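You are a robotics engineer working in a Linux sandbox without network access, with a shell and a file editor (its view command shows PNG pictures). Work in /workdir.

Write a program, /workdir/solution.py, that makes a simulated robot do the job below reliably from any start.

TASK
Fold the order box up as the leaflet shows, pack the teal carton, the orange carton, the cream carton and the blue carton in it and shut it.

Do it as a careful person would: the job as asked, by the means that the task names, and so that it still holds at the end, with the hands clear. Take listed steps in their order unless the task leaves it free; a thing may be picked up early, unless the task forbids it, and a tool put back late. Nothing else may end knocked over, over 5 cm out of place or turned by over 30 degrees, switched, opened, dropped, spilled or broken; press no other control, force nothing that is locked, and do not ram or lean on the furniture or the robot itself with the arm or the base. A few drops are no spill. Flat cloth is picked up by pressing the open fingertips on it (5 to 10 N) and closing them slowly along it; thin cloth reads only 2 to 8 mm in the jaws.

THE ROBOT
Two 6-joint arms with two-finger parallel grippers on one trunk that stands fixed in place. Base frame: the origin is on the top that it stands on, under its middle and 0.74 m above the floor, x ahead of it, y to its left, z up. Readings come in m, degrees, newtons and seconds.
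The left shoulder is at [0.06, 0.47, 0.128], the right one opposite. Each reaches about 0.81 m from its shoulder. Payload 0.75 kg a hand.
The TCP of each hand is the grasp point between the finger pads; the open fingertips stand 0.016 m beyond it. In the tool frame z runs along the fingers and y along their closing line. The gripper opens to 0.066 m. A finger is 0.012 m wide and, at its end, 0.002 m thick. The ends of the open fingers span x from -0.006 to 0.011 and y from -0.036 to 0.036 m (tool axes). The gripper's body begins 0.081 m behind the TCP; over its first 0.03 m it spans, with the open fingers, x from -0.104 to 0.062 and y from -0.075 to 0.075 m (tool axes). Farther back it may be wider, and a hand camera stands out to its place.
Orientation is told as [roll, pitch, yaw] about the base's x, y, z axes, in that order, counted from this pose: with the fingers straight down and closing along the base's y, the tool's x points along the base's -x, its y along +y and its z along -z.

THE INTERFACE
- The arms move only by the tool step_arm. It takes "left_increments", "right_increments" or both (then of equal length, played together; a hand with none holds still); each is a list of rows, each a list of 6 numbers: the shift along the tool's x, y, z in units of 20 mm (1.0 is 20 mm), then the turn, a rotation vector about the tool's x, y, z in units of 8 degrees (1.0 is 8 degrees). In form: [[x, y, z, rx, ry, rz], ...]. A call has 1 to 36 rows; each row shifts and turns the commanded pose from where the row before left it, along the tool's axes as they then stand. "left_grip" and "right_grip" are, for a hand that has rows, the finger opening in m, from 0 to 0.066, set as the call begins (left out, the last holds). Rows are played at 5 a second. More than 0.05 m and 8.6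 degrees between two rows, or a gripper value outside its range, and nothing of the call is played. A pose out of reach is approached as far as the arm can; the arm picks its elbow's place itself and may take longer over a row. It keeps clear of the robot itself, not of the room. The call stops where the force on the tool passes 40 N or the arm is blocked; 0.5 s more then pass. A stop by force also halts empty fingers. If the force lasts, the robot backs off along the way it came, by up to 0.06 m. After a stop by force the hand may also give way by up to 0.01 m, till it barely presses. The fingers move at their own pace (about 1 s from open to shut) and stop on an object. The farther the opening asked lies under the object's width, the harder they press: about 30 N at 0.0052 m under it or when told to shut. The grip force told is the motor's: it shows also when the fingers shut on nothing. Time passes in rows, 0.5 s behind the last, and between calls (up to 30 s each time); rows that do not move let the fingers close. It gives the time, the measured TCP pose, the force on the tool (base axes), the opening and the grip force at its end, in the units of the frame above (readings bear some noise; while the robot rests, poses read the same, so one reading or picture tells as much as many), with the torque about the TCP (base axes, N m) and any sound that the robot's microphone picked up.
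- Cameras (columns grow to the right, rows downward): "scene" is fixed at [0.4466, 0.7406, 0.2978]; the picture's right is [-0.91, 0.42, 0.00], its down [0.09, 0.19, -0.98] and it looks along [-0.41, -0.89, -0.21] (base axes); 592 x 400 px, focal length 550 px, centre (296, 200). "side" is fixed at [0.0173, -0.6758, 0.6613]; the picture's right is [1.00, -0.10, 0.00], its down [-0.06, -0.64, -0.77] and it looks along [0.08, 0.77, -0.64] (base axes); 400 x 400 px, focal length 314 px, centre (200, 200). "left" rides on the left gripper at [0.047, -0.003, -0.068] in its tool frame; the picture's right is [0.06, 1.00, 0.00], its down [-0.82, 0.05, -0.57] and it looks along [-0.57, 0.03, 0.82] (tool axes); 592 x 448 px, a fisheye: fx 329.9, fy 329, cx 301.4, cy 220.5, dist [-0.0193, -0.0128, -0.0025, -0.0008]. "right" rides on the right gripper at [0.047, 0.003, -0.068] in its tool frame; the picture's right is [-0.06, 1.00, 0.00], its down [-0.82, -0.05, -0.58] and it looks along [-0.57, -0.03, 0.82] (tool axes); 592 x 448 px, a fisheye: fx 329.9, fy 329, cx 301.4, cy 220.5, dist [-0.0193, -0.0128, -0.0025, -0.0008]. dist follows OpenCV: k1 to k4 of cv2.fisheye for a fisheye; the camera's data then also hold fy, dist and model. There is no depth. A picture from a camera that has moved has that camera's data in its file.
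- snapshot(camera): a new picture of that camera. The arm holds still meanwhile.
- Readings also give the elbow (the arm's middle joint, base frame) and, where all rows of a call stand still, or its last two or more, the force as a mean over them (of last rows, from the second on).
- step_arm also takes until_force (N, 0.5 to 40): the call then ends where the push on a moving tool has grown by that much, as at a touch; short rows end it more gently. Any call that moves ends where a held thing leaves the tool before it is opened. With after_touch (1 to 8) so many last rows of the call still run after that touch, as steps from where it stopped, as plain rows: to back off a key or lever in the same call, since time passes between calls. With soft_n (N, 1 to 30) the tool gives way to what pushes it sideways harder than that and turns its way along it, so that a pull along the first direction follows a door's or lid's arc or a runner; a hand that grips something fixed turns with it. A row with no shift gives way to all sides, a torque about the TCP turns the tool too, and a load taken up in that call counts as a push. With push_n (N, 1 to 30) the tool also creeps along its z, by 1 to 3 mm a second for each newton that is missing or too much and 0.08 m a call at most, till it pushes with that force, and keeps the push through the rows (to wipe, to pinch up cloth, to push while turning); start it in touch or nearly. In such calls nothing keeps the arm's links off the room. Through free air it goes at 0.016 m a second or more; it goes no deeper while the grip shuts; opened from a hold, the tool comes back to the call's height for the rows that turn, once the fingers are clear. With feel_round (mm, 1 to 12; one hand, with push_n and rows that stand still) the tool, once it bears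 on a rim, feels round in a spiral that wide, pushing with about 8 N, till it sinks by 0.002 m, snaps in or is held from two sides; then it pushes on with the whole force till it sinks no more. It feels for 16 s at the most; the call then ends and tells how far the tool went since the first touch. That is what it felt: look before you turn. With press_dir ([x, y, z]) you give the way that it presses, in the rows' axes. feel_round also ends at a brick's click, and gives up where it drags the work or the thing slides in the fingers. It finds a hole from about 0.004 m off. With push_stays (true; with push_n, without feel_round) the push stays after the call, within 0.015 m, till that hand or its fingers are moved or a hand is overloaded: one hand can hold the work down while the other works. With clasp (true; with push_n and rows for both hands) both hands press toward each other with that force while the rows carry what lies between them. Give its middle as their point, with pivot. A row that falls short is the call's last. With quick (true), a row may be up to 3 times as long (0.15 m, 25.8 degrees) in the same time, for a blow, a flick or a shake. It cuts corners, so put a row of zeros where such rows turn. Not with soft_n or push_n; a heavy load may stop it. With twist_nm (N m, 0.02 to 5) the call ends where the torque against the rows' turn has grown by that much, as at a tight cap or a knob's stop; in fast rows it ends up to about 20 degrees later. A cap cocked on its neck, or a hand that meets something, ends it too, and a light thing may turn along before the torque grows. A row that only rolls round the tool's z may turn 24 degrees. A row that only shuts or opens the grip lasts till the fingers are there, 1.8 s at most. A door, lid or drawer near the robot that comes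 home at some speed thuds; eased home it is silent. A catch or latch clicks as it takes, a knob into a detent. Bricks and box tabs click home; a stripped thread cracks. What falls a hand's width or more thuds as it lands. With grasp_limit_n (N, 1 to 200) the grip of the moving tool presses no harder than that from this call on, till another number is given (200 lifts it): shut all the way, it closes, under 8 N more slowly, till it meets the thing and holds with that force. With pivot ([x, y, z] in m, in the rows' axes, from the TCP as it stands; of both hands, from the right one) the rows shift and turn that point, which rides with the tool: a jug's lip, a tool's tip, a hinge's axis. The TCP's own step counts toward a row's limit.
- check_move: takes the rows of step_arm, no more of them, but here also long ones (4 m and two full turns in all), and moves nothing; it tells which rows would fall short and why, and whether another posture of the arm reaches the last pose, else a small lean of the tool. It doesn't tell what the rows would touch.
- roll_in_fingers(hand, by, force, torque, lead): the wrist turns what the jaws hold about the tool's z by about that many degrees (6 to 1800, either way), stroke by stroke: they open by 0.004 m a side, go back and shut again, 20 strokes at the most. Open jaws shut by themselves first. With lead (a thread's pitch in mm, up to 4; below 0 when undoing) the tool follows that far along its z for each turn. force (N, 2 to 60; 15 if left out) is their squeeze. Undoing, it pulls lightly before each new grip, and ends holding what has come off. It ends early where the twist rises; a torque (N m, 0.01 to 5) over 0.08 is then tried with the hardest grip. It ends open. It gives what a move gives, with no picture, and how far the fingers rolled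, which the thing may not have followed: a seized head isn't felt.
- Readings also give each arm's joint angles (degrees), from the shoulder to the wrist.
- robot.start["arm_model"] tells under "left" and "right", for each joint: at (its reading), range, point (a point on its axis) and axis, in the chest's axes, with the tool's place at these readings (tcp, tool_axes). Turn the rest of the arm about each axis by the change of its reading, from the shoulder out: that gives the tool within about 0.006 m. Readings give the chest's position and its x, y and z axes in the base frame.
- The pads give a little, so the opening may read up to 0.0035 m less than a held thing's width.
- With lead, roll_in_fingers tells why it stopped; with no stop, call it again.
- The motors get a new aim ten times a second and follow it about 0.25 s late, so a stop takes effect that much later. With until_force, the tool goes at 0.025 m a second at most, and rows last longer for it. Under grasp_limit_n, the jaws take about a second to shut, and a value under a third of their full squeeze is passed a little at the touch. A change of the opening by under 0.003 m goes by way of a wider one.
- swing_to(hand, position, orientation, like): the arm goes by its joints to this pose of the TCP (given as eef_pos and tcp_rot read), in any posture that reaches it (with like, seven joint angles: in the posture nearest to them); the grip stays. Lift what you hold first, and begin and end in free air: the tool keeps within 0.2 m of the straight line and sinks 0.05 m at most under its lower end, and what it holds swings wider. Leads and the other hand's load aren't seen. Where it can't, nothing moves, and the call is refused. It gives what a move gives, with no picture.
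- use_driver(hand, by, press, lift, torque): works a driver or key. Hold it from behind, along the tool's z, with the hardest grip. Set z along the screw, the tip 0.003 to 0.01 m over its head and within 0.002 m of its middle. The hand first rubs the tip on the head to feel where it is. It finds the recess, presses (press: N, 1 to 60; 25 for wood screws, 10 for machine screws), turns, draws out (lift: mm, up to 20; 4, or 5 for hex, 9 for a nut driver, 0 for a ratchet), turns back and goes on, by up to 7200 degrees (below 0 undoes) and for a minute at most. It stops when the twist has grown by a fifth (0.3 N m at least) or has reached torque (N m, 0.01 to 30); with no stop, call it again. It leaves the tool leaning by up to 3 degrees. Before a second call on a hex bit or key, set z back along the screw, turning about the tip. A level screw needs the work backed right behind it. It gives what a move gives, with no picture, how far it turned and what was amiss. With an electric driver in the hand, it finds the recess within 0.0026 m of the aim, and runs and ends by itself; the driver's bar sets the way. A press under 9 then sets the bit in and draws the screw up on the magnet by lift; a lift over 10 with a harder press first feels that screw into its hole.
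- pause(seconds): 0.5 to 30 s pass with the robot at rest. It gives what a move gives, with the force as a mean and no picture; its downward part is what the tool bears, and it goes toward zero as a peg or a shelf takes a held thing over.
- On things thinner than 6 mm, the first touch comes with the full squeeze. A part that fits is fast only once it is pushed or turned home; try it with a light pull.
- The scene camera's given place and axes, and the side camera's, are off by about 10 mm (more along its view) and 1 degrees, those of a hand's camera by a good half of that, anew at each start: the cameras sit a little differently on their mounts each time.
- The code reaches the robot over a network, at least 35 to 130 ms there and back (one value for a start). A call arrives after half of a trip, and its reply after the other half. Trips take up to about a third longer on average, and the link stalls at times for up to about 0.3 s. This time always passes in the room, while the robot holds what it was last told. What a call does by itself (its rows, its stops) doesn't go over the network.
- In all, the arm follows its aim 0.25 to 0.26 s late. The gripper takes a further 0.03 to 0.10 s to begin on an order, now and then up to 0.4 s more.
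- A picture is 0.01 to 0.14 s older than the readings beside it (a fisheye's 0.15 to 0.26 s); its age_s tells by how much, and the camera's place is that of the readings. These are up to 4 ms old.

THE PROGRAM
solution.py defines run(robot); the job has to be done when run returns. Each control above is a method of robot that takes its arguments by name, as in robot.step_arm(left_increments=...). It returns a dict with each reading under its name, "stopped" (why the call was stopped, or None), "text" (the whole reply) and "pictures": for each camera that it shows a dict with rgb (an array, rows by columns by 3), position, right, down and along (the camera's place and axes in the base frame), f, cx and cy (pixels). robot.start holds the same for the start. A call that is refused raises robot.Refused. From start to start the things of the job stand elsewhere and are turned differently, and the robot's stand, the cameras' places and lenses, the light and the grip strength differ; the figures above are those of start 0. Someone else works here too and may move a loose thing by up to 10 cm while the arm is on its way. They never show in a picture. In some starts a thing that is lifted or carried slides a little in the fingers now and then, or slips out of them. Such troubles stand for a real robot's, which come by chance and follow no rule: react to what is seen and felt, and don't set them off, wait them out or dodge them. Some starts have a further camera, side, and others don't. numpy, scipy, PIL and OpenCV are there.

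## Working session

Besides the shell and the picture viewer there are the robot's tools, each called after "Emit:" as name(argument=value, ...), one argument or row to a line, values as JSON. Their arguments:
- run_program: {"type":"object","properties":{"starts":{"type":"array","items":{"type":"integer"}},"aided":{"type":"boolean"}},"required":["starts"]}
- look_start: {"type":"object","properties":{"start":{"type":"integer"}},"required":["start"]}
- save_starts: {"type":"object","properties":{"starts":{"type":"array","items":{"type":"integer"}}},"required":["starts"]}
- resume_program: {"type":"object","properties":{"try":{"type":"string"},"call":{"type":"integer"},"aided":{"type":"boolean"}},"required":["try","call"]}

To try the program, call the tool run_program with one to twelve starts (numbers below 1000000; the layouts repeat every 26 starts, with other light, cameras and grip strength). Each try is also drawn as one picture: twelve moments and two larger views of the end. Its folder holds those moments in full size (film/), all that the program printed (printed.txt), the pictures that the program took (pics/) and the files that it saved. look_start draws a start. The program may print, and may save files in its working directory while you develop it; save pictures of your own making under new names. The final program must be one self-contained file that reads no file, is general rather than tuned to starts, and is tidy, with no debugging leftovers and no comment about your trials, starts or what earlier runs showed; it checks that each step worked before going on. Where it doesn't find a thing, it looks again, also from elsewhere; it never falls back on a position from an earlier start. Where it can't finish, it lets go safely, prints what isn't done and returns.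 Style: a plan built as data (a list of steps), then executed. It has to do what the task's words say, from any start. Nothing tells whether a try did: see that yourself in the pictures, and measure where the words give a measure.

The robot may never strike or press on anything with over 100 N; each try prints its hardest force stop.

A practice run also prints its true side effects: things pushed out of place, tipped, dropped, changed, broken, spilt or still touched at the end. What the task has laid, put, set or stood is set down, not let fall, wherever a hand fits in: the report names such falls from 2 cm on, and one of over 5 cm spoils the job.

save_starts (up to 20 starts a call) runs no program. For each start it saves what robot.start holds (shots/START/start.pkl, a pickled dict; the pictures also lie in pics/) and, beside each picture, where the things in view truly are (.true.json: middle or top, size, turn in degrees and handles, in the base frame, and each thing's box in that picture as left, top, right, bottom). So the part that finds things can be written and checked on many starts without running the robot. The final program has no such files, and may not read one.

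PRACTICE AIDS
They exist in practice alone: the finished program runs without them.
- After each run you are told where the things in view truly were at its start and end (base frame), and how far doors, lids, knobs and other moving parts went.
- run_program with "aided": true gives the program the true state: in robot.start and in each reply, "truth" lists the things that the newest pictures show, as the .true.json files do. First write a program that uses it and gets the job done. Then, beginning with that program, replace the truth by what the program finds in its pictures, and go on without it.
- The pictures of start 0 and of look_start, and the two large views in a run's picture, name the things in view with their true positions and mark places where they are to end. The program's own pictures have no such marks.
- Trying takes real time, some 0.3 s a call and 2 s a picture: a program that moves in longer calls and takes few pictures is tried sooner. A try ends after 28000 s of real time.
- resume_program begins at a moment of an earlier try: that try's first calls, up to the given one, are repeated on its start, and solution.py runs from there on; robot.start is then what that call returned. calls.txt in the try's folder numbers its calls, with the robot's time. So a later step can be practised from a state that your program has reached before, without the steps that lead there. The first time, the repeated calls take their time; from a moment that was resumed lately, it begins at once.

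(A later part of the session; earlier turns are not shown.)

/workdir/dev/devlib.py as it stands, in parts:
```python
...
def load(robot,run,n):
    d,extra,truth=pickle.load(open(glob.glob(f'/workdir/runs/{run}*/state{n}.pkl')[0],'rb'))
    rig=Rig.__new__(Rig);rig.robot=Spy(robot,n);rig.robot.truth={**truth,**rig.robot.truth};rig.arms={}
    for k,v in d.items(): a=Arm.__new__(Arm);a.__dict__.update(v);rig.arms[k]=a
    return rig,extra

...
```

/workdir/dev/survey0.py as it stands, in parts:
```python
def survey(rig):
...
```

Emit:
run_program(
  starts=[0,1,2,3,4,6],
  aided=true,
)

```text
start 0: the program ran to its end; ended at 29 s after 23 calls; force stops 0; side effects: none; picture: runs/047_start0/film.png
truly, at the start (base frame, m): order box middle [0.152, -0.13, 0.002], turned 92.0 degrees; teal carton middle [0.178, 0.16, 0.014], turned 96.0 degrees; order box inside top [0.15, -0.13, 0.003], turned 92.0 degrees; orange carton middle [0.174, 0.24, 0.013], turned 90.0 degrees; cream carton middle [0.085, 0.155, 0.013], turned 90.0 degrees; blue carton middle [0.081, 0.235, 0.014], turned 96.0 degrees; order box right front ear middle [0.245, -0.005, 0.002], turned to -0.0 degrees (shut 90.0, open 0.0); order box inner wall middle [0.302, -0.124, 0.002], turned to -0.0 degrees (shut 90.0, open 0.0); order box wall top middle [0.275, -0.125, 0.002], turned to -0.0 degrees (shut 90.0, open 0.0); order box front wall middle [0.248, -0.126, 0.002], turned to -0.0 degrees (shut 90.0, open 0.0); order box right side middle [0.147, -0.009, 0.002], turned to 0.0 degrees (shut 90.0, open 0.0); order box left front ear middle [0.254, -0.246, 0.002], turned to -0.0 degrees (shut 90.0, open 0.0); picking tray middle [0.128, 0.198, 0.006], turned 93.0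 degrees; order box right back ear middle [0.052, -0.013, 0.002], turned to 0.0 degrees (shut 90.0, open 0.0); order box left side middle [0.157, -0.25, 0.002], turned to 0.0 degrees (shut 90.0, open 0.0); order box back wall middle [0.056, -0.134, 0.002], turned to -0.0 degrees (shut 90.0, open 0.0)
truly, at the end (base frame, m): order box middle [0.152, -0.13, 0.002], turned 92.0 degrees; teal carton middle [0.178, 0.16, 0.014], turned 96.0 degrees; order box inside top [0.15, -0.13, 0.003], turned 92.0 degrees; orange carton middle [0.174, 0.24, 0.013], turned 90.0 degrees; cream carton middle [0.085, 0.155, 0.013], turned 90.0 degrees; blue carton middle [0.081, 0.235, 0.014], turned 96.0 degrees; order box right back ear middle [0.052, -0.013, 0.002], turned to 0.0 degrees (shut 90.0, open 0.0); order box left back ear middle [0.062, -0.254, 0.002], turned to 0.0 degrees (shut 90.0, open 0.0); order box left lid wing middle [-0.032, -0.248, 0.002], turned to 0.0 degrees (shut 90.0, open 0.0); order box right lid wing middle [-0.041, -0.028, 0.002], turned to 0.0 degrees (shut 90.0, open 0.0); order box right side middle [0.147, -0.009, 0.002], turned to 0.0 degrees (shut 90.0, open 0.0); order box left side middle [0.157, -0.25, 0.002], turned to 0.0 degrees (shut 90.0, open 0.0); order box back wall middle [0.056, -0.134, 0.002], turned to -0.0 degrees (shut 90.0, open 0.0); order box lid middle [-0.034, -0.138, 0.002], turned to -0.0 degrees (shut 90.0, open 0.0); order box right front ear middle [0.245, -0.005, 0.002], turned to -0.0 degrees (shut 90.0, open 0.0); picking tray middle [0.128, 0.198, 0.006], turned 93.0 degrees
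truly, parts that move: order box right front ear turns from 90 (shut) to 0 (open) degrees: -0 at the start, -0 to -0 on the way, -0 at the end; order box inner wall turns from 90 (shut) to 0 (open) degrees: -0 at the start, -0 to -0 on the way, -0 at the end; order box wall top turns from 90 (shut) to 0 (open) degrees: -0 at the start, -0 to -0 on the way, -0 at the end; order box front wall turns from 90 (shut) to 0 (open) degrees: -0 at the start, -0 to -0 on the way, -0 at the end; order box right side turns from 90 (shut) to 0 (open) degrees: 0 at the start, 0 to 0 on the way, 0 at the end; order box left front ear turns from 90 (shut) to 0 (open) degrees: -0 at the start, -0 to -0 on the way, -0 at the end; order box right back ear turns from 90 (shut) to 0 (open) degrees: 0 at the start, 0 to 0 on the way, 0 at the end; order box left side turns from 90 (shut) to 0 (open) degrees: 0 at the start, 0 to 0 on the way, 0 at the end
begin 11:34:50
blank [ 154. -136.    0.] 93.0 box [0.152, -0.13, 0.002] 92.0 t0  0.5133452860000001
6 cal l at[153  47  97] e[ 2.8 -2.9 -3. ] F[11  0 -2] w66.0 g0.0 | r at[-150   51  101] e[-0.1  0.6  1.3] F[ 5 -3  2] w66.0 g0.0 box [0.152, -0.13, 0.002] 92.0 t0 
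9 cal l at[170  30  58] e[ 0.1  0.2 -2. ] F[-9  1 -2] w66.0 g0.0 | r at[-171   29   61] e[-1.1 -1.1  1.3] F[ 3 -3  2] w66.0 g0.1 box [0.152, -0.13, 0.002] 92.0 t0 
12 cal l at[160  39  99] e[-0.5 -0.6 -0.5] F[ 0  0 -6] w66.0 g0.0 | r at[-161   42   99] e[-0.7  1.7 -0.9] F[-1  1 -5] w66.0 g0.1 box [0.152, -0.13, 0.002] 92.0 t0 
15 cal l at[149   0  99] e[-1.1  0.1 -1.4] F[12  3 -2] w66.0 g0.1 | r at[-150    1   98] e[ 0.2  1.4 -2. ] F[-5  4 -3] w66.0 g0.0 box [0.152, -0.13, 0.002] 92.0 t0 
18 cal l at[160  83  99] e[ 0.   2.6 -1.1] F[-10   0   0] w66.0 g0.1 | r at[-160   81  100] e[0.  0.8 0.1] F[ 1 -3  4] w66.0 g0.1 box [0.152, -0.13, 0.002] 92.0 t0 
21 cal l at[149 100 118] e[-1.4 -0.5 -1.5] F[14 -1 -4] w66.0 g0.0 | r at[-150  100  119] e[ 0.2  0.4 -0.5] F[-6  0 -4] w66.0 g0.0 box [0.152, -0.13, 0.002] 92.0 t0 
blank [ 155.45 -130.18    0.  ] 92.50561811175545 [2.29 0.99 3.69 1.48 2.91 1.41 1.82 0.79 1.49 3.06 1.21 0.58 2.43 0.58] [0.89 0.97 0.95 0.84 0.8  0.8  0.9  0.96 0.94 0.95 0.95 0.86 0.92 0.88] 3.582088025
[-0.98 -0.01  0.26  1.02 -0.09  0.95] [-3.52  0.34  4.59] [-0.82 -0.3  -0.12  0.    0.03  0.03 -0.33  0.6  -0.    0.08 -0.    0.    0.06 -0.11  0.13] 
 fr [0.34 0.54 0.57 0.27 0.24 0.52] [-0.05 -0.38 -0.07  0.18 -0.14 -0.1 ] [0.01 0.04 0.01]
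[ 0.15 -0.38 -0.14  0.46 -1.11 -0.4 ] [-3.8  -2.3   0.22] [-0.37  0.35 -0.04 -0.    0.03  0.01  0.15  0.17  0.   -0.04  0.02 -0.   -0.05  0.01 -0.04] 
 fr [0.33 0.33 0.48 0.13 0.24 0.48] [-0.05  0.04 -0.22  0.13  0.01 -0.07] [0.05 0.17 0.08]
STATE 23
end 11:35:53 62.48506784439087

start 1: the program crashed; ended at 24 s after 21 calls; force stops 0; side effects: none; picture: runs/047_start1/film.png
truly, at the start (base frame, m): order box middle [0.17, -0.095, 0.002], turned 110.0 degrees; teal carton middle [0.181, 0.156, 0.014], turned 94.0 degrees; order box inside top [0.169, -0.096, 0.003], turned 110.0 degrees; orange carton middle [0.18, 0.236, 0.013], turned 88.0 degrees; cream carton middle [0.088, 0.155, 0.013], turned 88.0 degrees; blue carton middle [0.087, 0.235, 0.014], turned 94.0 degrees; order box left front ear middle [0.303, -0.174, 0.002], turned to -0.0 degrees (shut 90.0, open 0.0); order box left side middle [0.212, -0.208, 0.002], turned to 0.0 degrees (shut 90.0, open 0.0); picking tray middle [0.133, 0.196, 0.006], turned 91.0 degrees; order box left back ear middle [0.122, -0.241, 0.002], turned to 0.0 degrees (shut 90.0, open 0.0)
truly, at the end (base frame, m): order box middle [0.17, -0.095, 0.002], turned 110.0 degrees; teal carton middle [0.181, 0.156, 0.014], turned 94.0 degrees; order box inside top [0.169, -0.096, 0.003], turned 110.0 degrees; orange carton middle [0.18, 0.236, 0.013], turned 88.0 degrees; cream carton middle [0.088, 0.155, 0.013], turned 88.0 degrees; blue carton middle [0.087, 0.235, 0.014], turned 94.0 degrees; order box left back ear middle [0.122, -0.241, 0.002], turned to 0.0 degrees (shut 90.0, open 0.0); order box right back ear middle [0.039, -0.015, 0.002], turned to 0.0 degrees (shut 90.0,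 open 0.0); order box left side middle [0.212, -0.208, 0.002], turned to 0.0 degrees (shut 90.0, open 0.0); order box right side middle [0.128, 0.018, 0.002], turned to 0.0 degrees (shut 90.0, open 0.0); order box left lid wing middle [0.031, -0.264, 0.002], turned to 0.0 degrees (shut 90.0, open 0.0); order box right lid wing middle [-0.046, -0.057, 0.002], turned to 0.0 degrees (shut 90.0, open 0.0); order box back wall middle [0.08, -0.128, 0.002], turned to -0.0 degrees (shut 90.0, open 0.0); order box left front ear middle [0.303, -0.174, 0.002], turned to -0.0 degrees (shut 90.0, open 0.0); order box right front ear middle [0.22, 0.052, 0.002], turned to -0.0 degrees (shut 90.0, open 0.0); picking tray middle [0.133, 0.196, 0.006], turned 91.0 degrees
truly, parts that move: order box left front ear turns from 90 (shut) to 0 (open) degrees: -0 at the start, -0 to -0 on the way, -0 at the end; order box left side turns from 90 (shut) to 0 (open) degrees: 0 at the start, 0 to 0 on the way, 0 at the end; order box left back ear turns from 90 (shut) to 0 (open) degrees: 0 at the start, 0 to 0 on the way, 0 at the end; order box back wall turns from 90 (shut) to 0 (open) degrees: -0 at the start, -0 to -0 on the way, -0 at the end; order box left lid wing turns from 90 (shut) to 0 (open) degrees: 0 at the start, 0 to 0 on the way, 0 at the end; order box front wall turns from 90 (shut) to 0 (open) degrees: -0 at the start, -0 to -0 on the way, -0 at the end; order box right front ear turns from 90 (shut) to 0 (open) degrees: -0 at the start, -0 to -0 on the way, -0 at the end; order box wall top turns from 90 (shut) to 0 (open) degrees: -0 at the start, -0 to -0 on the way, -0 at the end
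begin 11:35:20
blank [ 166. -108.    0.] 108.0 box [0.17, -0.095, 0.002] 110.0 t0  0.47070703399999997
6 cal l at[151  49  99] e[ 0.9 -1.2 -1.4] F[12 -5 -3] w66.1 g0.1 | r at[-151   51  100] e[-1.1  0.7 -0.1] F[0 0 4] w66.1 g0.0 box [0.17, -0.095, 0.002] 110.0 t0 
9 cal l at[171  29  57] e[ 1.1 -0.6 -2.7] F[-10   2  -1] w66.1 g0.1 | r at[-171   30   59] e[-1.1 -0.  -1.5] F[ 1 -3  3] w66.1 g0.1 box [0.17, -0.095, 0.002] 110.0 t0 
12 cal l at[162  39  98] e[ 1.7 -0.5 -1.7] F[ 1  0 -6] w66.1 g0.1 | r at[-161   40  100] e[-1.1 -0.1  0.3] F[-1  0 -4] w66.1 g0.0 box [0.17, -0.095, 0.002] 110.0 t0 
15 cal l at[149  -1  99] e[-0.5 -0.6 -0.5] F[11 -1 -4] w66.1 g0.2 | r at[-152    0   99] e[-1.5 -0.5 -1. ] F[-3  7 -2] w66.1 g0.1 box [0.17, -0.095, 0.002] 110.0 t0 
18 cal l at[160  81  99] e[ 0.2  1.5 -1.1] F[-10   5   0] w66.1 g0.0 | r at[-160   79  101] e[ 0.  -1.3  0.6] F[ 3 -5  0] w66.1 g0.1 box [0.17, -0.095, 0.002] 110.0 t0 
  !! 21 ["left hand out of reach, approached as far as the arm can: row 5 (row 5: the arm would meet the robot's body; short by 0.002 m and 5.0 degrees)"]
Traceback (most recent call last):
  File "solution.py", line 11, in run
    box=survey(rig)
  File "<string>", line 22, in survey
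  File "/workdir/dev/p2_arm.py", line 193, in move
    self.play({arm: plan[first:first + 34] for arm, plan in plans.items()}, grip or {}, options)
    ~~~~~~~~~^^^^^^^^^^^^^^^^^^^^^^^^^^^^^^^^^^^^^^^^^^^^^^^^^^^^^^^^^^^^^^^^^^^^^^^^^^^^^^^^^^^
  File "/workdir/dev/p2_arm.py", line 217, in play
    raise Trouble(f"a move was cut short: {reply['stopped'] or 'out of reach'}")
devlib.Trouble: a move was cut short: out of reach

start 2: the program ran to its end; ended at 28 s after 23 calls; force stops 0; side effects: none; picture: runs/047_start2/film.png
truly, at the start (base frame, m): order box middle [0.154, 0.023, 0.002], turned -84.0 degrees; teal carton middle [0.082, -0.196, 0.014], turned -92.0 degrees; order box inside top [0.156, 0.023, 0.003], turned -84.0 degrees; orange carton middle [0.075, -0.276, 0.013], turned -98.0 degrees; cream carton middle [0.175, -0.204, 0.013], turned -98.0 degrees; blue carton middle [0.168, -0.284, 0.014], turned -92.0 degrees; order box left lid wing middle [0.33, 0.153, 0.002], turned to 0.0 degrees (shut 90.0, open 0.0); picking tray middle [0.126, -0.24, 0.006], turned -95.0 degrees; order box left back ear middle [0.236, 0.153, 0.002], turned to 0.0 degrees (shut 90.0, open 0.0); order box right lid wing middle [0.355, -0.066, 0.002], turned to 0.0 degrees (shut 90.0, open 0.0); order box right back ear middle [0.262, -0.087, 0.002], turned to 0.0 degrees (shut 90.0, open 0.0)
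truly, at the end (base frame, m): order box middle [0.154, 0.023, 0.002], turned -84.0 degrees; teal carton middle [0.082, -0.196, 0.014], turned -92.0 degrees; order box inside top [0.156, 0.023, 0.003], turned -84.0 degrees; orange carton middle [0.075, -0.276, 0.013], turned -98.0 degrees; cream carton middle [0.175, -0.204, 0.013], turned -98.0 degrees; blue carton middle [0.168, -0.284, 0.014], turned -92.0 degrees; order box right back ear middle [0.262, -0.087, 0.002], turned to 0.0 degrees (shut 90.0, open 0.0); order box left back ear middle [0.236, 0.153, 0.002], turned to 0.0 degrees (shut 90.0, open 0.0); order box right lid wing middle [0.355, -0.066, 0.002], turned to 0.0 degrees (shut 90.0, open 0.0); order box left lid wing middle [0.33, 0.153, 0.002], turned to 0.0 degrees (shut 90.0, open 0.0); order box right side middle [0.168, -0.097, 0.002], turned to 0.0 degrees (shut 90.0, open 0.0); order box left side middle [0.141, 0.143, 0.002], turned to 0.0 degrees (shut 90.0, open 0.0); order box back wall middle [0.25, 0.033, 0.002], turned to -0.0 degrees (shut 90.0, open 0.0); order box lid middle [0.34, 0.043, 0.002], turned to 0.0 degrees (shut 90.0, open 0.0); picking tray middle [0.126, -0.24, 0.006], turned -95.0 degrees; order box right front ear middle [0.071, -0.108, 0.002], turned to -0.0 degrees (shut 90.0, open 0.0)
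truly, parts that move: order box left lid wing turns from 90 (shut) to 0 (open) degrees: 0 at the start, 0 to 0 on the way, 0 at the end; order box left back ear turns from 90 (shut) to 0 (open) degrees: 0 at the start, 0 to 0 on the way, 0 at the end; order box right lid wing turns from 90 (shut) to 0 (open) degrees: 0 at the start, 0 to 0 on the way, 0 at the end; order box right back ear turns from 90 (shut) to 0 (open) degrees: 0 at the start, 0 to 0 on the way, 0 at the end; order box left side turns from 90 (shut) to 0 (open) degrees: 0 at the start, 0 to 0 on the way, 0 at the end; order box right side turns from 90 (shut) to 0 (open) degrees: 0 at the start, 0 to 0 on the way, 0 at the end; order box right front ear turns from 90 (shut) to 0 (open) degrees: -0 at the start, -0 to -0 on the way, -0 at the end; order box left front ear turns from 90 (shut) to 0 (open) degrees: -0 at the start, -0 to -0 on the way, -0 at the end
begin 11:34:48
blank [150.  32.   0.] -87.0 box [0.154, 0.023, 0.002] -84.0 t0  0.5076499609999999
6 cal l at[-150   51   99] e[-0.5  0.7 -0.9] F[1 2 3] w65.9 g0.0 | r at[150  52  99] e[ 0.   2.2 -0.7] F[ 7 -3 -2] w65.9 g0.1 box [0.154, 0.023, 0.002] -84.0 t0 
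9 cal l at[-171   29   60] e[-1.  -0.9  0.1] F[7 1 0] w65.9 g0.0 | r at[171  31  59] e[ 0.8  1.  -1.2] F[-7  5 -1] w65.9 g0.0 box [0.154, 0.023, 0.002] -84.0 t0 
12 cal l at[-161   41  101] e[-0.5  1.4  0.5] F[ 1  0 -6] w65.9 g0.1 | r at[161  39  99] e[ 0.8 -0.8 -1.3] F[-1  0 -6] w65.9 g0.0 box [0.154, 0.023, 0.002] -84.0 t0 
15 cal l at[-149    0   99] e[ 0.9 -0.1 -0.5] F[-7 -1 -2] w65.9 g0.1 | r at[150  -1 100] e[ 0.3 -0.5 -0.1] F[ 9 -4 -1] w65.9 g0.0 box [0.154, 0.023, 0.002] -84.0 t0 
18 cal l at[-161   80   99] e[-1.4 -0.  -1.3] F[6 3 2] w65.9 g0.0 | r at[160  80 100] e[ 0.4 -0.5 -0.4] F[-1 -1  4] w65.9 g0.1 box [0.154, 0.023, 0.002] -84.0 t0 
21 cal l at[-149  100  119] e[ 1.2 -0.2 -0.7] F[-8 -4 -2] w65.9 g0.0 | r at[148  99 119] e[-1.8 -1.2 -0.6] F[ 8 -6 -2] w65.9 g0.0 box [0.154, 0.023, 0.002] -84.0 t0 
blank [156.88  21.3    0.  ] -83.75673854677598 [1.32 1.31 1.39 0.66 1.29 1.03 0.73 0.52 1.21 2.02 1.48 0.89 0.75 0.47] [0.94 0.96 0.97 0.97 0.87 0.93 0.99 0.99 0.91 0.92 0.88 0.91 0.96 0.96] 3.5371138
[-0.56  0.1  -0.02  1.26 -0.55  0.57] [-6.21  1.04  0.89] [-0.15  0.76 -0.08 -0.   -0.   -0.    0.03 -0.01 -0.   -0.02  0.   -0.    0.03 -0.03  0.04] 
 fr [0.26 0.36 0.49 0.22 0.15 0.39] [-0.05 -0.22 -0.07  0.18 -0.11 -0.12] [0.05 0.16 0.15]
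[ 0.9  -0.08  0.16 -2.2  -1.52 -1.17] [0.63 1.6  3.18] [ 0.39  0.01 -0.17 -0.   -0.    0.02 -0.   -0.02 -0.   -0.01 -0.    0.    0.01 -0.03 -0.04] 
 fr [0.32 0.48 0.48 0.24 0.18 0.36] [-0.03 -0.31 -0.09  0.11 -0.02 -0.09] [0.02 0.11 0.06]
STATE 23
end 11:35:55 67.04005885124207

start 3: the program ran to its end; ended at 27 s after 23 calls; force stops 0; side effects: none; picture: runs/047_start3/film.png
truly, at the start (base frame, m): order box middle [0.163, 0.032, 0.002], turned -84.0 degrees; teal carton middle [0.08, -0.21, 0.014], turned -87.0 degrees; order box inside top [0.165, 0.032, 0.003], turned -84.0 degrees; orange carton middle [0.079, -0.29, 0.013], turned -93.0 degrees; cream carton middle [0.173, -0.21, 0.013], turned -93.0 degrees; blue carton middle [0.172, -0.29, 0.014], turned -87.0 degrees; picking tray middle [0.127, -0.25, 0.006], turned -90.0 degrees; order box left lid wing middle [0.34, 0.161, 0.002], turned to 0.0 degrees (shut 90.0, open 0.0); order box right back ear middle [0.27, -0.078, 0.002], turned to 0.0 degrees (shut 90.0, open 0.0); order box left back ear middle [0.246, 0.161, 0.002], turned to 0.0 degrees (shut 90.0, open 0.0); order box right lid wing middle [0.363, -0.059, 0.002], turned to 0.0 degrees (shut 90.0, open 0.0); order box right side middle [0.175, -0.088, 0.002], turned to 0.0 degrees (shut 90.0, open 0.0)
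truly, at the end (base frame, m): order box middle [0.163, 0.032, 0.002], turned -84.0 degrees; teal carton middle [0.08, -0.21, 0.014], turned -87.0 degrees; order box inside top [0.165, 0.032, 0.003], turned -84.0 degrees; orange carton middle [0.079, -0.29, 0.013], turned -93.0 degrees; cream carton middle [0.173, -0.21, 0.013], turned -93.0 degrees; blue carton middle [0.172, -0.29, 0.014], turned -87.0 degrees; order box right back ear middle [0.27, -0.078, 0.002], turned to 0.0 degrees (shut 90.0, open 0.0); order box left back ear middle [0.246, 0.161, 0.002], turned to 0.0 degrees (shut 90.0, open 0.0); order box right lid wing middle [0.363, -0.059, 0.002], turned to 0.0 degrees (shut 90.0, open 0.0); order box left lid wing middle [0.34, 0.161, 0.002], turned to 0.0 degrees (shut 90.0, open 0.0); order box right side middle [0.175, -0.088, 0.002], turned to 0.0 degrees (shut 90.0, open 0.0); order box left side middle [0.151, 0.152, 0.002], turned to 0.0 degrees (shut 90.0, open 0.0); order box back wall middle [0.259, 0.042, 0.002], turned to -0.0 degrees (shut 90.0, open 0.0); order box lid middle [0.349, 0.051, 0.002], turned to 0.0 degrees (shut 90.0, open 0.0); order box right front ear middle [0.078, -0.098, 0.002], turned to -0.0 degrees (shut 90.0, open 0.0); order box left front ear middle [0.054, 0.142, 0.002], turned to -0.0 degrees (shut 90.0, open 0.0)
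truly, parts that move: order box left lid wing turns from 90 (shut) to 0 (open) degrees: 0 at the start, 0 to 0 on the way, 0 at the end; order box right back ear turns from 90 (shut) to 0 (open) degrees: 0 at the start, 0 to 0 on the way, 0 at the end; order box left back ear turns from 90 (shut) to 0 (open) degrees: 0 at the start, 0 to 0 on the way, 0 at the end; order box right lid wing turns from 90 (shut) to 0 (open) degrees: 0 at the start, 0 to 0 on the way, 0 at the end; order box right side turns from 90 (shut) to 0 (open) degrees: 0 at the start, 0 to 0 on the way, 0 at the end; order box left side turns from 90 (shut) to 0 (open) degrees: 0 at the start, 0 to 0 on the way, 0 at the end; order box left front ear turns from 90 (shut) to 0 (open) degrees: -0 at the start, -0 to -0 on the way, -0 at the end; order box right front ear turns from 90 (shut) to 0 (open) degrees: -0 at the start, -0 to -0 on the way, -0 at the end
begin 11:34:46
blank [150.  36.   0.] -87.0 box [0.163, 0.032, 0.002] -84.0 t0  0.4727547040000001
6 cal l at[-149   50   98] e[ 0.8  0.5 -2. ] F[0 1 4] w66.0 g0.0 | r at[150  48  98] e[-0.2 -1.5 -2.2] F[ 7 -5 -2] w66.0 g0.1 box [0.163, 0.032, 0.002] -84.0 t0 
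9 cal l at[-170   30   59] e[-0.1 -0.2 -1.1] F[7 1 0] w66.0 g0.1 | r at[171  29  60] e[ 0.6 -0.8 -0.2] F[-8  5 -2] w66.0 g0.0 box [0.163, 0.032, 0.002] -84.0 t0 
12 cal l at[-161   40  101] e[-0.9  0.2  1.4] F[ 0 -1 -6] w66.0 g0.1 | r at[161  40 101] e[0.6 0.3 0.6] F[ 0 -1 -6] w66.0 g0.1 box [0.163, 0.032, 0.002] -84.0 t0 
15 cal l at[-150   -1  101] e[-0.  -1.   0.8] F[-5 -1 -2] w66.0 g0.1 | r at[148   0 101] e[-1.6  0.1  0.5] F[ 7 -3 -1] w66.0 g0.0 box [0.163, 0.032, 0.002] -84.0 t0 
18 cal l at[-161   80  100] e[-1.4  0.4  0.3] F[6 2 1] w66.0 g0.1 | r at[160  80 100] e[ 0.   0.4 -0.1] F[-2  0  4] w66.0 g0.1 box [0.163, 0.032, 0.002] -84.0 t0 
21 cal l at[-149  100  120] e[ 1.  -0.2 -0. ] F[-7 -3 -3] w66.0 g0.0 | r at[148  99 121] e[-1.5 -0.7  0.9] F[ 8 -6 -1] w66.0 g0.1 box [0.163, 0.032, 0.002] -84.0 t0 
blank [160.69  30.34   0.  ] -83.65155891963444 [2.98 1.12 4.97 0.58 8.38 0.81 1.59 1.25 6.31 1.61 3.02 1.54 1.29 0.94] [0.95 0.91 0.98 0.93 0.9  0.86 0.98 0.98 0.93 0.94 0.92 0.86 0.97 0.95] 3.3168886509999997
[-0.54  0.11 -0.04  0.32  1.92 -2.44] [-6.32  6.38 10.  ] [ 0.23  0.52  0.21 -0.   -0.    0.    0.08 -0.02 -0.    0.09  0.   -0.    0.12  0.02  0.09] 
 fr [0.36 0.44 0.59 0.27 0.18 0.41] [ 0.07 -0.19 -0.01  0.29 -0.1  -0.18] [0.01 0.04 0.02]
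[ 1.16  0.17  0.12 -2.26 -0.84  0.28] [ 4.49 -3.77 -8.96] [-0.1   0.    0.09  0.    0.01  0.01  0.05 -0.02 -0.   -0.01  0.    0.    0.03 -0.02  0.02] 
 fr [0.37 0.43 0.5  0.27 0.12 0.44] [-0.1  -0.18 -0.1   0.24 -0.12 -0.19] [0.02 0.03 0.05]
STATE 23
end 11:35:49 63.5473690032959

start 4: the program ran to its end; ended at 28 s after 23 calls; force stops 0; side effects: none; picture: runs/047_start4/film.png
truly, at the start (base frame, m): order box middle [0.14, -0.13, 0.002], turned 87.0 degrees; teal carton middle [0.179, 0.179, 0.014], turned 95.0 degrees; order box inside top [0.138, -0.129, 0.003], turned 87.0 degrees; orange carton middle [0.176, 0.258, 0.013], turned 89.0 degrees; cream carton middle [0.086, 0.175, 0.013], turned 89.0 degrees; blue carton middle [0.083, 0.255, 0.014], turned 95.0 degrees; order box left front ear middle [0.231, -0.255, 0.002], turned to -0.0 degrees (shut 90.0, open 0.0); order box left side middle [0.133, -0.25, 0.002], turned to 0.0 degrees (shut 90.0, open 0.0); order box inner wall middle [0.29, -0.138, 0.002], turned to 0.0 degrees (shut 90.0, open 0.0); order box wall top middle [0.263, -0.136, 0.002], turned to -0.0 degrees (shut 90.0, open 0.0); order box front wall middle [0.236, -0.135, 0.002], turned to -0.0 degrees (shut 90.0, open 0.0); picking tray middle [0.13, 0.217, 0.006], turned 92.0 degrees
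truly, at the end (base frame, m): order box middle [0.14, -0.13, 0.002], turned 87.0 degrees; teal carton middle [0.179, 0.179, 0.014], turned 95.0 degrees; order box inside top [0.138, -0.129, 0.003], turned 87.0 degrees; orange carton middle [0.176, 0.258, 0.013], turned 89.0 degrees; cream carton middle [0.086, 0.175, 0.013], turned 89.0 degrees; blue carton middle [0.083, 0.255, 0.014], turned 95.0 degrees; order box left back ear middle [0.038, -0.244, 0.002], turned to 0.0 degrees (shut 90.0, open 0.0); order box right back ear middle [0.052, -0.004, 0.002], turned to 0.0 degrees (shut 90.0, open 0.0); order box right lid wing middle [-0.043, -0.009, 0.002], turned to 0.0 degrees (shut 90.0, open 0.0); order box left lid wing middle [-0.055, -0.229, 0.002], turned to 0.0 degrees (shut 90.0, open 0.0); order box left side middle [0.133, -0.25, 0.002], turned to 0.0 degrees (shut 90.0, open 0.0); order box right side middle [0.147, -0.009, 0.002], turned to 0.0 degrees (shut 90.0, open 0.0); order box back wall middle [0.045, -0.124, 0.002], turned to -0.0 degrees (shut 90.0, open 0.0); order box lid middle [-0.046, -0.119, 0.002], turned to 0.0 degrees (shut 90.0, open 0.0); order box left front ear middle [0.231, -0.255, 0.002], turned to -0.0 degrees (shut 90.0, open 0.0); picking tray middle [0.13, 0.217, 0.006], turned 92.0 degrees
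truly, parts that move: order box left front ear turns from 90 (shut) to 0 (open) degrees: -0 at the start, -0 to -0 on the way, -0 at the end; order box left side turns from 90 (shut) to 0 (open) degrees: 0 at the start, 0 to 0 on the way, 0 at the end; order box inner wall turns from 90 (shut) to 0 (open) degrees: 0 at the start, 0 to 0 on the way, 0 at the end; order box wall top turns from 90 (shut) to 0 (open) degrees: -0 at the start, -0 to -0 on the way, -0 at the end; order box front wall turns from 90 (shut) to 0 (open) degrees: -0 at the start, -0 to -0 on the way, -0 at the end; order box left back ear turns from 90 (shut) to 0 (open) degrees: 0 at the start, 0 to 0 on the way, 0 at the end; order box back wall turns from 90 (shut) to 0 (open) degrees: -0 at the start, -0 to -0 on the way, -0 at the end; order box right front ear turns from 90 (shut) to 0 (open) degrees: -0 at the start, -0 to -0 on the way, -0 at the end
begin 11:35:20
blank [ 130. -108.    0.] 81.0 box [0.14, -0.13, 0.002] 87.0 t0  0.437170126
6 cal l at[151  52  99] e[ 1.   2.2 -0.8] F[11  2 -2] w66.0 g0.1 | r at[-150   50  101] e[0.4 0.2 0.7] F[ 6 -2  2] w66.0 g0.1 box [0.14, -0.13, 0.002] 87.0 t0 
9 cal l at[170  30  58] e[ 0.5 -0.1 -2.2] F[-10  -3  -3] w66.0 g0.0 | r at[-169   30   61] e[ 0.5 -0.2  1.1] F[4 1 4] w66.0 g0.0 box [0.14, -0.13, 0.002] 87.0 t0 
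12 cal l at[161  39  99] e[ 1.1 -0.6 -1.2] F[ 1  0 -6] w66.0 g0.1 | r at[-161   41  100] e[-0.8  0.8  0.3] F[ 0 -1 -6] w66.0 g0.0 box [0.14, -0.13, 0.002] 87.0 t0 
15 cal l at[150  -2  98] e[ 0.4 -2.  -1.7] F[11  4 -3] w66.0 g0.1 | r at[-150   -1  100] e[ 0.3 -0.6 -0.3] F[-7  2 -5] w66.0 g0.0 box [0.14, -0.13, 0.002] 87.0 t0 
18 cal l at[160  82 100] e[ 0.2  1.6 -0.3] F[-9 -3  0] w66.0 g0.0 | r at[-162   82  100] e[-1.7  1.7  0.2] F[4 0 4] w66.0 g0.1 box [0.14, -0.13, 0.002] 87.0 t0 
21 cal l at[151 101 119] e[ 0.6  0.8 -1.4] F[12  1 -3] w66.0 g0.0 | r at[-150  100  119] e[ 0.1 -0.3 -1.2] F[-7 -2 -3] w66.0 g0.0 box [0.14, -0.13, 0.002] 87.0 t0 
blank [ 141.89 -130.54    0.  ] 85.86308081914152 [4.53 3.91 3.2  1.33 2.03 3.1  1.84 4.27 1.94 2.66 2.25 5.99 3.1  3.67] [0.86 0.92 0.93 0.84 0.8  0.81 0.81 0.97 0.92 0.95 0.9  0.85 0.87 0.9 ] 3.359214316
[ 1.52  0.7  -0.45 -3.88 -1.44  1.29] [ 2.56  0.06 -3.16] [-0.35  0.14 -0.16 -0.    0.01 -0.04 -0.01  0.07 -0.    0.03  0.   -0.    0.04 -0.    0.04] 
 fr [0.27 0.55 0.51 0.14 0.15 0.36] [-0.06 -0.17 -0.27  0.01 -0.1   0.03] [0.01 0.03 0.04]
[ 1.02  0.89  0.15 -3.53  0.44 -3.19] [-0.17 -3.3  -2.11] [ 0.53  0.23 -0.34  0.    0.    0.02 -0.    0.03  0.   -0.03 -0.    0.    0.01  0.02 -0.06] 
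 fr [0.24 0.26 0.56 0.06 0.17 0.43] [ 0.02 -0.04 -0.1  -0.04 -0.11  0.08] [0.03 0.05 0.05]
STATE 23
end 11:36:20 59.3399817943573

start 6: the program ran to its end; ended at 26 s after 23 calls; force stops 0; side effects: none; picture: runs/047_start6/film.png
truly, at the start (base frame, m): order box middle [0.188, 0.041, 0.002], turned -106.0 degrees; teal carton middle [0.083, -0.164, 0.014], turned -94.0 degrees; order box inside top [0.19, 0.04, 0.003], turned -106.0 degrees; orange carton middle [0.074, -0.243, 0.013], turned -100.0 degrees; cream carton middle [0.175, -0.174, 0.013], turned -100.0 degrees; blue carton middle [0.166, -0.254, 0.014], turned -94.0 degrees; order box left back ear middle [0.313, 0.13, 0.002], turned to 0.0 degrees (shut 90.0, open 0.0); picking tray middle [0.126, -0.209, 0.006], turned -97.0 degrees; order box left side middle [0.222, 0.157, 0.002], turned to 0.0 degrees (shut 90.0, open 0.0); order box left lid wing middle [0.401, 0.094, 0.002], turned to 0.0 degrees (shut 90.0, open 0.0); order box right lid wing middle [0.34, -0.117, 0.002], turned to 0.0 degrees (shut 90.0, open 0.0); order box left front ear middle [0.128, 0.184, 0.002], turned to -0.0 degrees (shut 90.0, open 0.0); order box right back ear middle [0.246, -0.101, 0.002], turned to 0.0 degrees (shut 90.0, open 0.0)
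truly, at the end (base frame, m): order box middle [0.188, 0.041, 0.002], turned -106.0 degrees; teal carton middle [0.083, -0.164, 0.014], turned -94.0 degrees; order box inside top [0.19, 0.04, 0.003], turned -106.0 degrees; orange carton middle [0.074, -0.243, 0.013], turned -100.0 degrees; cream carton middle [0.175, -0.174, 0.013], turned -100.0 degrees; blue carton middle [0.166, -0.254, 0.014], turned -94.0 degrees; order box right back ear middle [0.246, -0.101, 0.002], turned to 0.0 degrees (shut 90.0, open 0.0); order box left back ear middle [0.313, 0.13, 0.002], turned to 0.0 degrees (shut 90.0, open 0.0); order box right lid wing middle [0.34, -0.117, 0.002], turned to 0.0 degrees (shut 90.0, open 0.0); order box left lid wing middle [0.401, 0.094, 0.002], turned to 0.0 degrees (shut 90.0, open 0.0); order box right side middle [0.155, -0.075, 0.002], turned to 0.0 degrees (shut 90.0, open 0.0); order box left side middle [0.222, 0.157, 0.002], turned to 0.0 degrees (shut 90.0, open 0.0); order box back wall middle [0.28, 0.014, 0.002], turned to -0.0 degrees (shut 90.0, open 0.0); picking tray middle [0.126, -0.209, 0.006], turned -97.0 degrees; order box lid middle [0.367, -0.011, 0.002], turned to 0.0 degrees (shut 90.0, open 0.0); order box left front ear middle [0.128, 0.184, 0.002], turned to -0.0 degrees (shut 90.0, open 0.0)
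truly, parts that move: order box left back ear turns from 90 (shut) to 0 (open) degrees: 0 at the start, 0 to 0 on the way, 0 at the end; order box left side turns from 90 (shut) to 0 (open) degrees: 0 at the start, 0 to 0 on the way, 0 at the end; order box left lid wing turns from 90 (shut) to 0 (open) degrees: 0 at the start, 0 to 0 on the way, 0 at the end; order box right lid wing turns from 90 (shut) to 0 (open) degrees: 0 at the start, 0 to 0 on the way, 0 at the end; order box left front ear turns from 90 (shut) to 0 (open) degrees: -0 at the start, -0 to -0 on the way, -0 at the end; order box right back ear turns from 90 (shut) to 0 (open) degrees: 0 at the start, 0 to 0 on the way, 0 at the end; order box right side turns from 90 (shut) to 0 (open) degrees: 0 at the start, 0 to 0 on the way, 0 at the end; order box front wall turns from 90 (shut) to 0 (open) degrees: -0 at the start, -0 to -0 on the way, -0 at the end
begin 11:34:42
blank [194.  48.   0.] -114.00000000000001 box [0.188, 0.041, 0.002] -106.0 t0  0.559722786
6 cal l at[-150   51  100] e[-0.4  0.6 -0.1] F[-4 -7 -1] w66.0 g0.0 | r at[151  50  98] e[ 0.7 -0.2 -2.1] F[ 9  0 -2] w66.0 g0.1 box [0.188, 0.041, 0.002] -106.0 t0 
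9 cal l at[-171   30   59] e[-1.2  0.3 -1.3] F[ 3  7 -1] w66.0 g0.1 | r at[170  30  58] e[-0.   0.3 -1.5] F[-7  2 -1] w66.0 g0.1 box [0.188, 0.041, 0.002] -106.0 t0 
12 cal l at[-161   41   99] e[-0.8  0.8 -0.6] F[ 0  1 -6] w66.0 g0.1 | r at[160  40 101] e[0.3 0.2 1.3] F[ 1 -1 -5] w66.0 g0.1 box [0.188, 0.041, 0.002] -106.0 t0 
15 cal l at[-151    1   99] e[-0.8  0.7 -1.4] F[5 6 0] w66.0 g0.2 | r at[150  -1  99] e[ 0.2 -0.7 -0.5] F[ 9  2 -3] w66.0 g0.0 box [0.188, 0.041, 0.002] -106.0 t0 
18 cal l at[-161   81   98] e[-0.8  1.1 -1.9] F[-1 -7  0] w66.0 g0.0 | r at[160  81 100] e[-0.2  1.2 -0. ] F[-8  0  0] w66.0 g0.0 box [0.188, 0.041, 0.002] -106.0 t0 
21 cal l at[-151  100  120] e[-0.8  0.2 -0.1] F[-7 -7 -2] w66.0 g0.1 | r at[150 100 119] e[-0.3  0.1 -1. ] F[10 -3 -2] w66.0 g0.0 box [0.188, 0.041, 0.002] -106.0 t0 
blank [190.03  38.89   0.  ] -105.95277737577597 [2.84 1.65 4.47 0.67 2.53 0.31 5.5  0.58 4.01 1.18 7.96 0.47 1.8  0.62] [0.92 0.95 0.92 0.89 0.86 0.84 0.98 0.99 0.84 0.91 0.88 0.88 0.96 0.95] 3.702423111
[-0.07 -0.86 -0.2   1.03 -1.22 -2.48] [-9.07  3.36  4.19] [ 0.53 -0.06  0.15  0.    0.06  0.2   0.65  0.22 -0.01  0.04 -0.   -0.    0.14 -0.03  0.58] 
 fr [0.27 0.51 0.49 0.17 0.16 0.37] [-0.02 -0.33 -0.05  0.08 -0.    0.07] [0.02 0.04 0.04]
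[ 0.99  0.16  0.   -2.75 -0.9  -2.75] [ 3.96  3.77 -5.39] [-0.26 -0.66 -0.36 -0.    0.   -0.    0.03 -0.02 -0.    0.01  0.    0.    0.02 -0.02  0.07] 
 fr [0.29 0.53 0.55 0.2  0.13 0.46] [ 0.07 -0.28 -0.12  0.01 -0.08  0.06] [0.15 0.13 0.48]
STATE 23
end 11:35:45 62.11749005317688
```

```bash
cd /workdir; for d in runs/04[7-9]* runs/05[0-2]*; do echo $d; grep -E "^(begin|end|blank|no fit|Trace|devlib)" $d/printed.txt | cut -c1-200; done
```

```text
runs/047_start0
begin 11:34:50
blank [ 154. -136.    0.] 93.0 box [0.152, -0.13, 0.002] 92.0 t0  0.5133452860000001
blank [ 155.45 -130.18    0.  ] 92.50561811175545 [2.29 0.99 3.69 1.48 2.91 1.41 1.82 0.79 1.49 3.06 1.21 0.58 2.43 0.58] [0.89 0.97 0.95 0.84 0.8  0.8  0.9  0.96 0.94 0.95 0.95 0.86 0.92 0.88] 3.5820
end 11:35:53 62.48506784439087
runs/047_start1
begin 11:35:20
blank [ 166. -108.    0.] 108.0 box [0.17, -0.095, 0.002] 110.0 t0  0.47070703399999997
Traceback (most recent call last):
devlib.Trouble: a move was cut short: out of reach
runs/047_start2
begin 11:34:48
blank [150.  32.   0.] -87.0 box [0.154, 0.023, 0.002] -84.0 t0  0.5076499609999999
blank [156.88  21.3    0.  ] -83.75673854677598 [1.32 1.31 1.39 0.66 1.29 1.03 0.73 0.52 1.21 2.02 1.48 0.89 0.75 0.47] [0.94 0.96 0.97 0.97 0.87 0.93 0.99 0.99 0.91 0.92 0.88 0.91 0.96 0.96] 3.537113
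end 11:35:55 67.04005885124207
runs/047_start3
begin 11:34:46
blank [150.  36.   0.] -87.0 box [0.163, 0.032, 0.002] -84.0 t0  0.4727547040000001
blank [160.69  30.34   0.  ] -83.65155891963444 [2.98 1.12 4.97 0.58 8.38 0.81 1.59 1.25 6.31 1.61 3.02 1.54 1.29 0.94] [0.95 0.91 0.98 0.93 0.9  0.86 0.98 0.98 0.93 0.94 0.92 0.86 0.97 0.95] 3.316888
end 11:35:49 63.5473690032959
runs/047_start4
begin 11:35:20
blank [ 130. -108.    0.] 81.0 box [0.14, -0.13, 0.002] 87.0 t0  0.437170126
blank [ 141.89 -130.54    0.  ] 85.86308081914152 [4.53 3.91 3.2  1.33 2.03 3.1  1.84 4.27 1.94 2.66 2.25 5.99 3.1  3.67] [0.86 0.92 0.93 0.84 0.8  0.81 0.81 0.97 0.92 0.95 0.9  0.85 0.87 0.9 ] 3.3592
end 11:36:20 59.3399817943573
runs/047_start6
begin 11:34:42
blank [194.  48.   0.] -114.00000000000001 box [0.188, 0.041, 0.002] -106.0 t0  0.559722786
blank [190.03  38.89   0.  ] -105.95277737577597 [2.84 1.65 4.47 0.67 2.53 0.31 5.5  0.58 4.01 1.18 7.96 0.47 1.8  0.62] [0.92 0.95 0.92 0.89 0.86 0.84 0.98 0.99 0.84 0.91 0.88 0.88 0.96 0.95] 3.70242
end 11:35:45 62.11749005317688
runs/05[0-2]*grep: runs/05[0-2]*/printed.txt: No such file or directory
```

```bash
cd /workdir
python3 - <<'E'
import pickle,numpy as np,glob
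np.set_printoptions(precision=1,suppress=True,linewidth=220)
for f in sorted(glob.glob('runs/04[0-6]*/log.pkl')+glob.glob('runs/039*/log.pkl')):
  L=pickle.load(open(f,'rb'))
  for n,d in L:
    for k,v in d.items():
      dq=np.degrees(v['qc']-v['q'])
      if np.hypot(*v['push'][:2])>12 and np.abs(dq).max()<15: print(f[5:8],n,k[0],'push',v['push'],'F',v['F'],'dq',dq,'w',round(v['w']*1e3),'g',v['g'])
E
```

```text
040 154 l push [14.4 -8.8 -8.1] F [-6.1 12.7  9.6] dq [-1.4  0.3 -1.1 -1.3 -0.6  0.4] w 61 g 3.5
040 155 l push [ 22.1 -13.5  -9.5] F [-7.4 16.8 12.1] dq [-1.9  0.2 -1.3 -2.  -1.   0.4] w 62 g 6.4
040 156 l push [ 22.1 -13.5  -4.7] F [-13.4  15.9   4.1] dq [-2.8 -0.2 -2.  -1.8 -1.7  0. ] w 7 g 10.4
041 45 l push [ -3.9 -13.2  -7.1] F [ 0.3 12.6  7.1] dq [ 1.5  0.1 -1.2  1.4 -0.8  0. ] w 61 g 4.0
041 46 l push [ -5.6 -19.   -8. ] F [-1.7 20.5  6.3] dq [ 2.2  0.1 -1.4  1.9 -1.1 -0.2] w 62 g 6.4
041 47 l push [ -5.6 -19.   -3.1] F [-0.9 28.4  3.2] dq [ 3.1 -0.6 -2.4  1.5 -1.7  0.1] w 53 g 10.4
041 51 l push [ -4.1 -13.2  -7.1] F [-3.9 19.5 12.1] dq [ 1.6 -0.  -1.   1.5 -1.  -0.6] w 62 g 5.1
041 52 l push [ -5.1 -16.2  -7.2] F [ 0.3 17.7  9.7] dq [ 2.  -0.1 -1.1  1.8 -1.3 -0.5] w 62 g 6.3
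041 53 l push [ -5.1 -16.2  -1.8] F [-0.4 24.7  4.4] dq [ 2.8 -0.1 -2.3  1.3 -1.7 -0.1] w 52 g 10.1
041 79 l push [  4.6 -13.   -7.1] F [-9.  18.2  7. ] dq [ 0.7 -0.  -1.7  0.6 -1.3 -0.3] w 61 g 5.0
041 80 l push [  5.8 -16.2  -7.3] F [-8.9 20.   6.1] dq [ 0.8 -0.2 -1.9  0.9 -1.8 -0.4] w 62 g 6.6
041 81 l push [  5.8 -16.2  -1.9] F [-12.3  25.8   2.7] dq [ 1.2 -0.4 -2.9  0.5 -1.5  0.2] w 52 g 9.2
041 154 l push [ -4.4 -13.1  -7.1] F [ 7.8 11.6 13.8] dq [3.2 0.4 0.3 1.6 0.2 0.2] w 61 g 4.5
041 155 l push [ -5.9 -17.6  -7.6] F [ 3.6 14.3 11.8] dq [3.8 0.4 0.4 2.2 0.3 0.1] w 62 g 5.6
041 156 l push [ -5.9 -17.6  -2.2] F [-0.3 18.   2.9] dq [ 3.9 -0.6 -1.2  2.2 -0.8  0.4] w 44 g 8.1
041 202 r push [-11.9   7.   -7.1] F [17.4  5.3 10.6] dq [ 4.7  0.6 -0.1  2.4  0.8  0.3] w 61 g 4.4
041 203 r push [-16.2   9.5  -7.7] F [21.2  2.3 12.1] dq [ 6.2  0.7 -0.   3.1  1.   0.4] w 61 g 6.3
041 204 r push [-16.2   9.5  -4.4] F [ 10.2 -19.1   3.1] dq [ 7.3 -0.5 -0.5  3.  -0.6  0.4] w 43 g 8.5
046 216 r push [-11.9   7.   -7.1] F [12.  -2.5  9.6] dq [4.7 0.3 0.4 2.  0.1 0.3] w 61 g 4.3
046 217 r push [-16.4   9.7  -7.8] F [ 12.2 -11.1   8.3] dq [6.3 0.3 0.6 2.9 0.1 0.3] w 62 g 6.3
046 218 r push [-16.4   9.7  -5.1] F [-2.6 -5.5 -0.5] dq [ 8.8 -0.4 -1.  -0.1  0.6  2.1] w 37 g 0.0
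```

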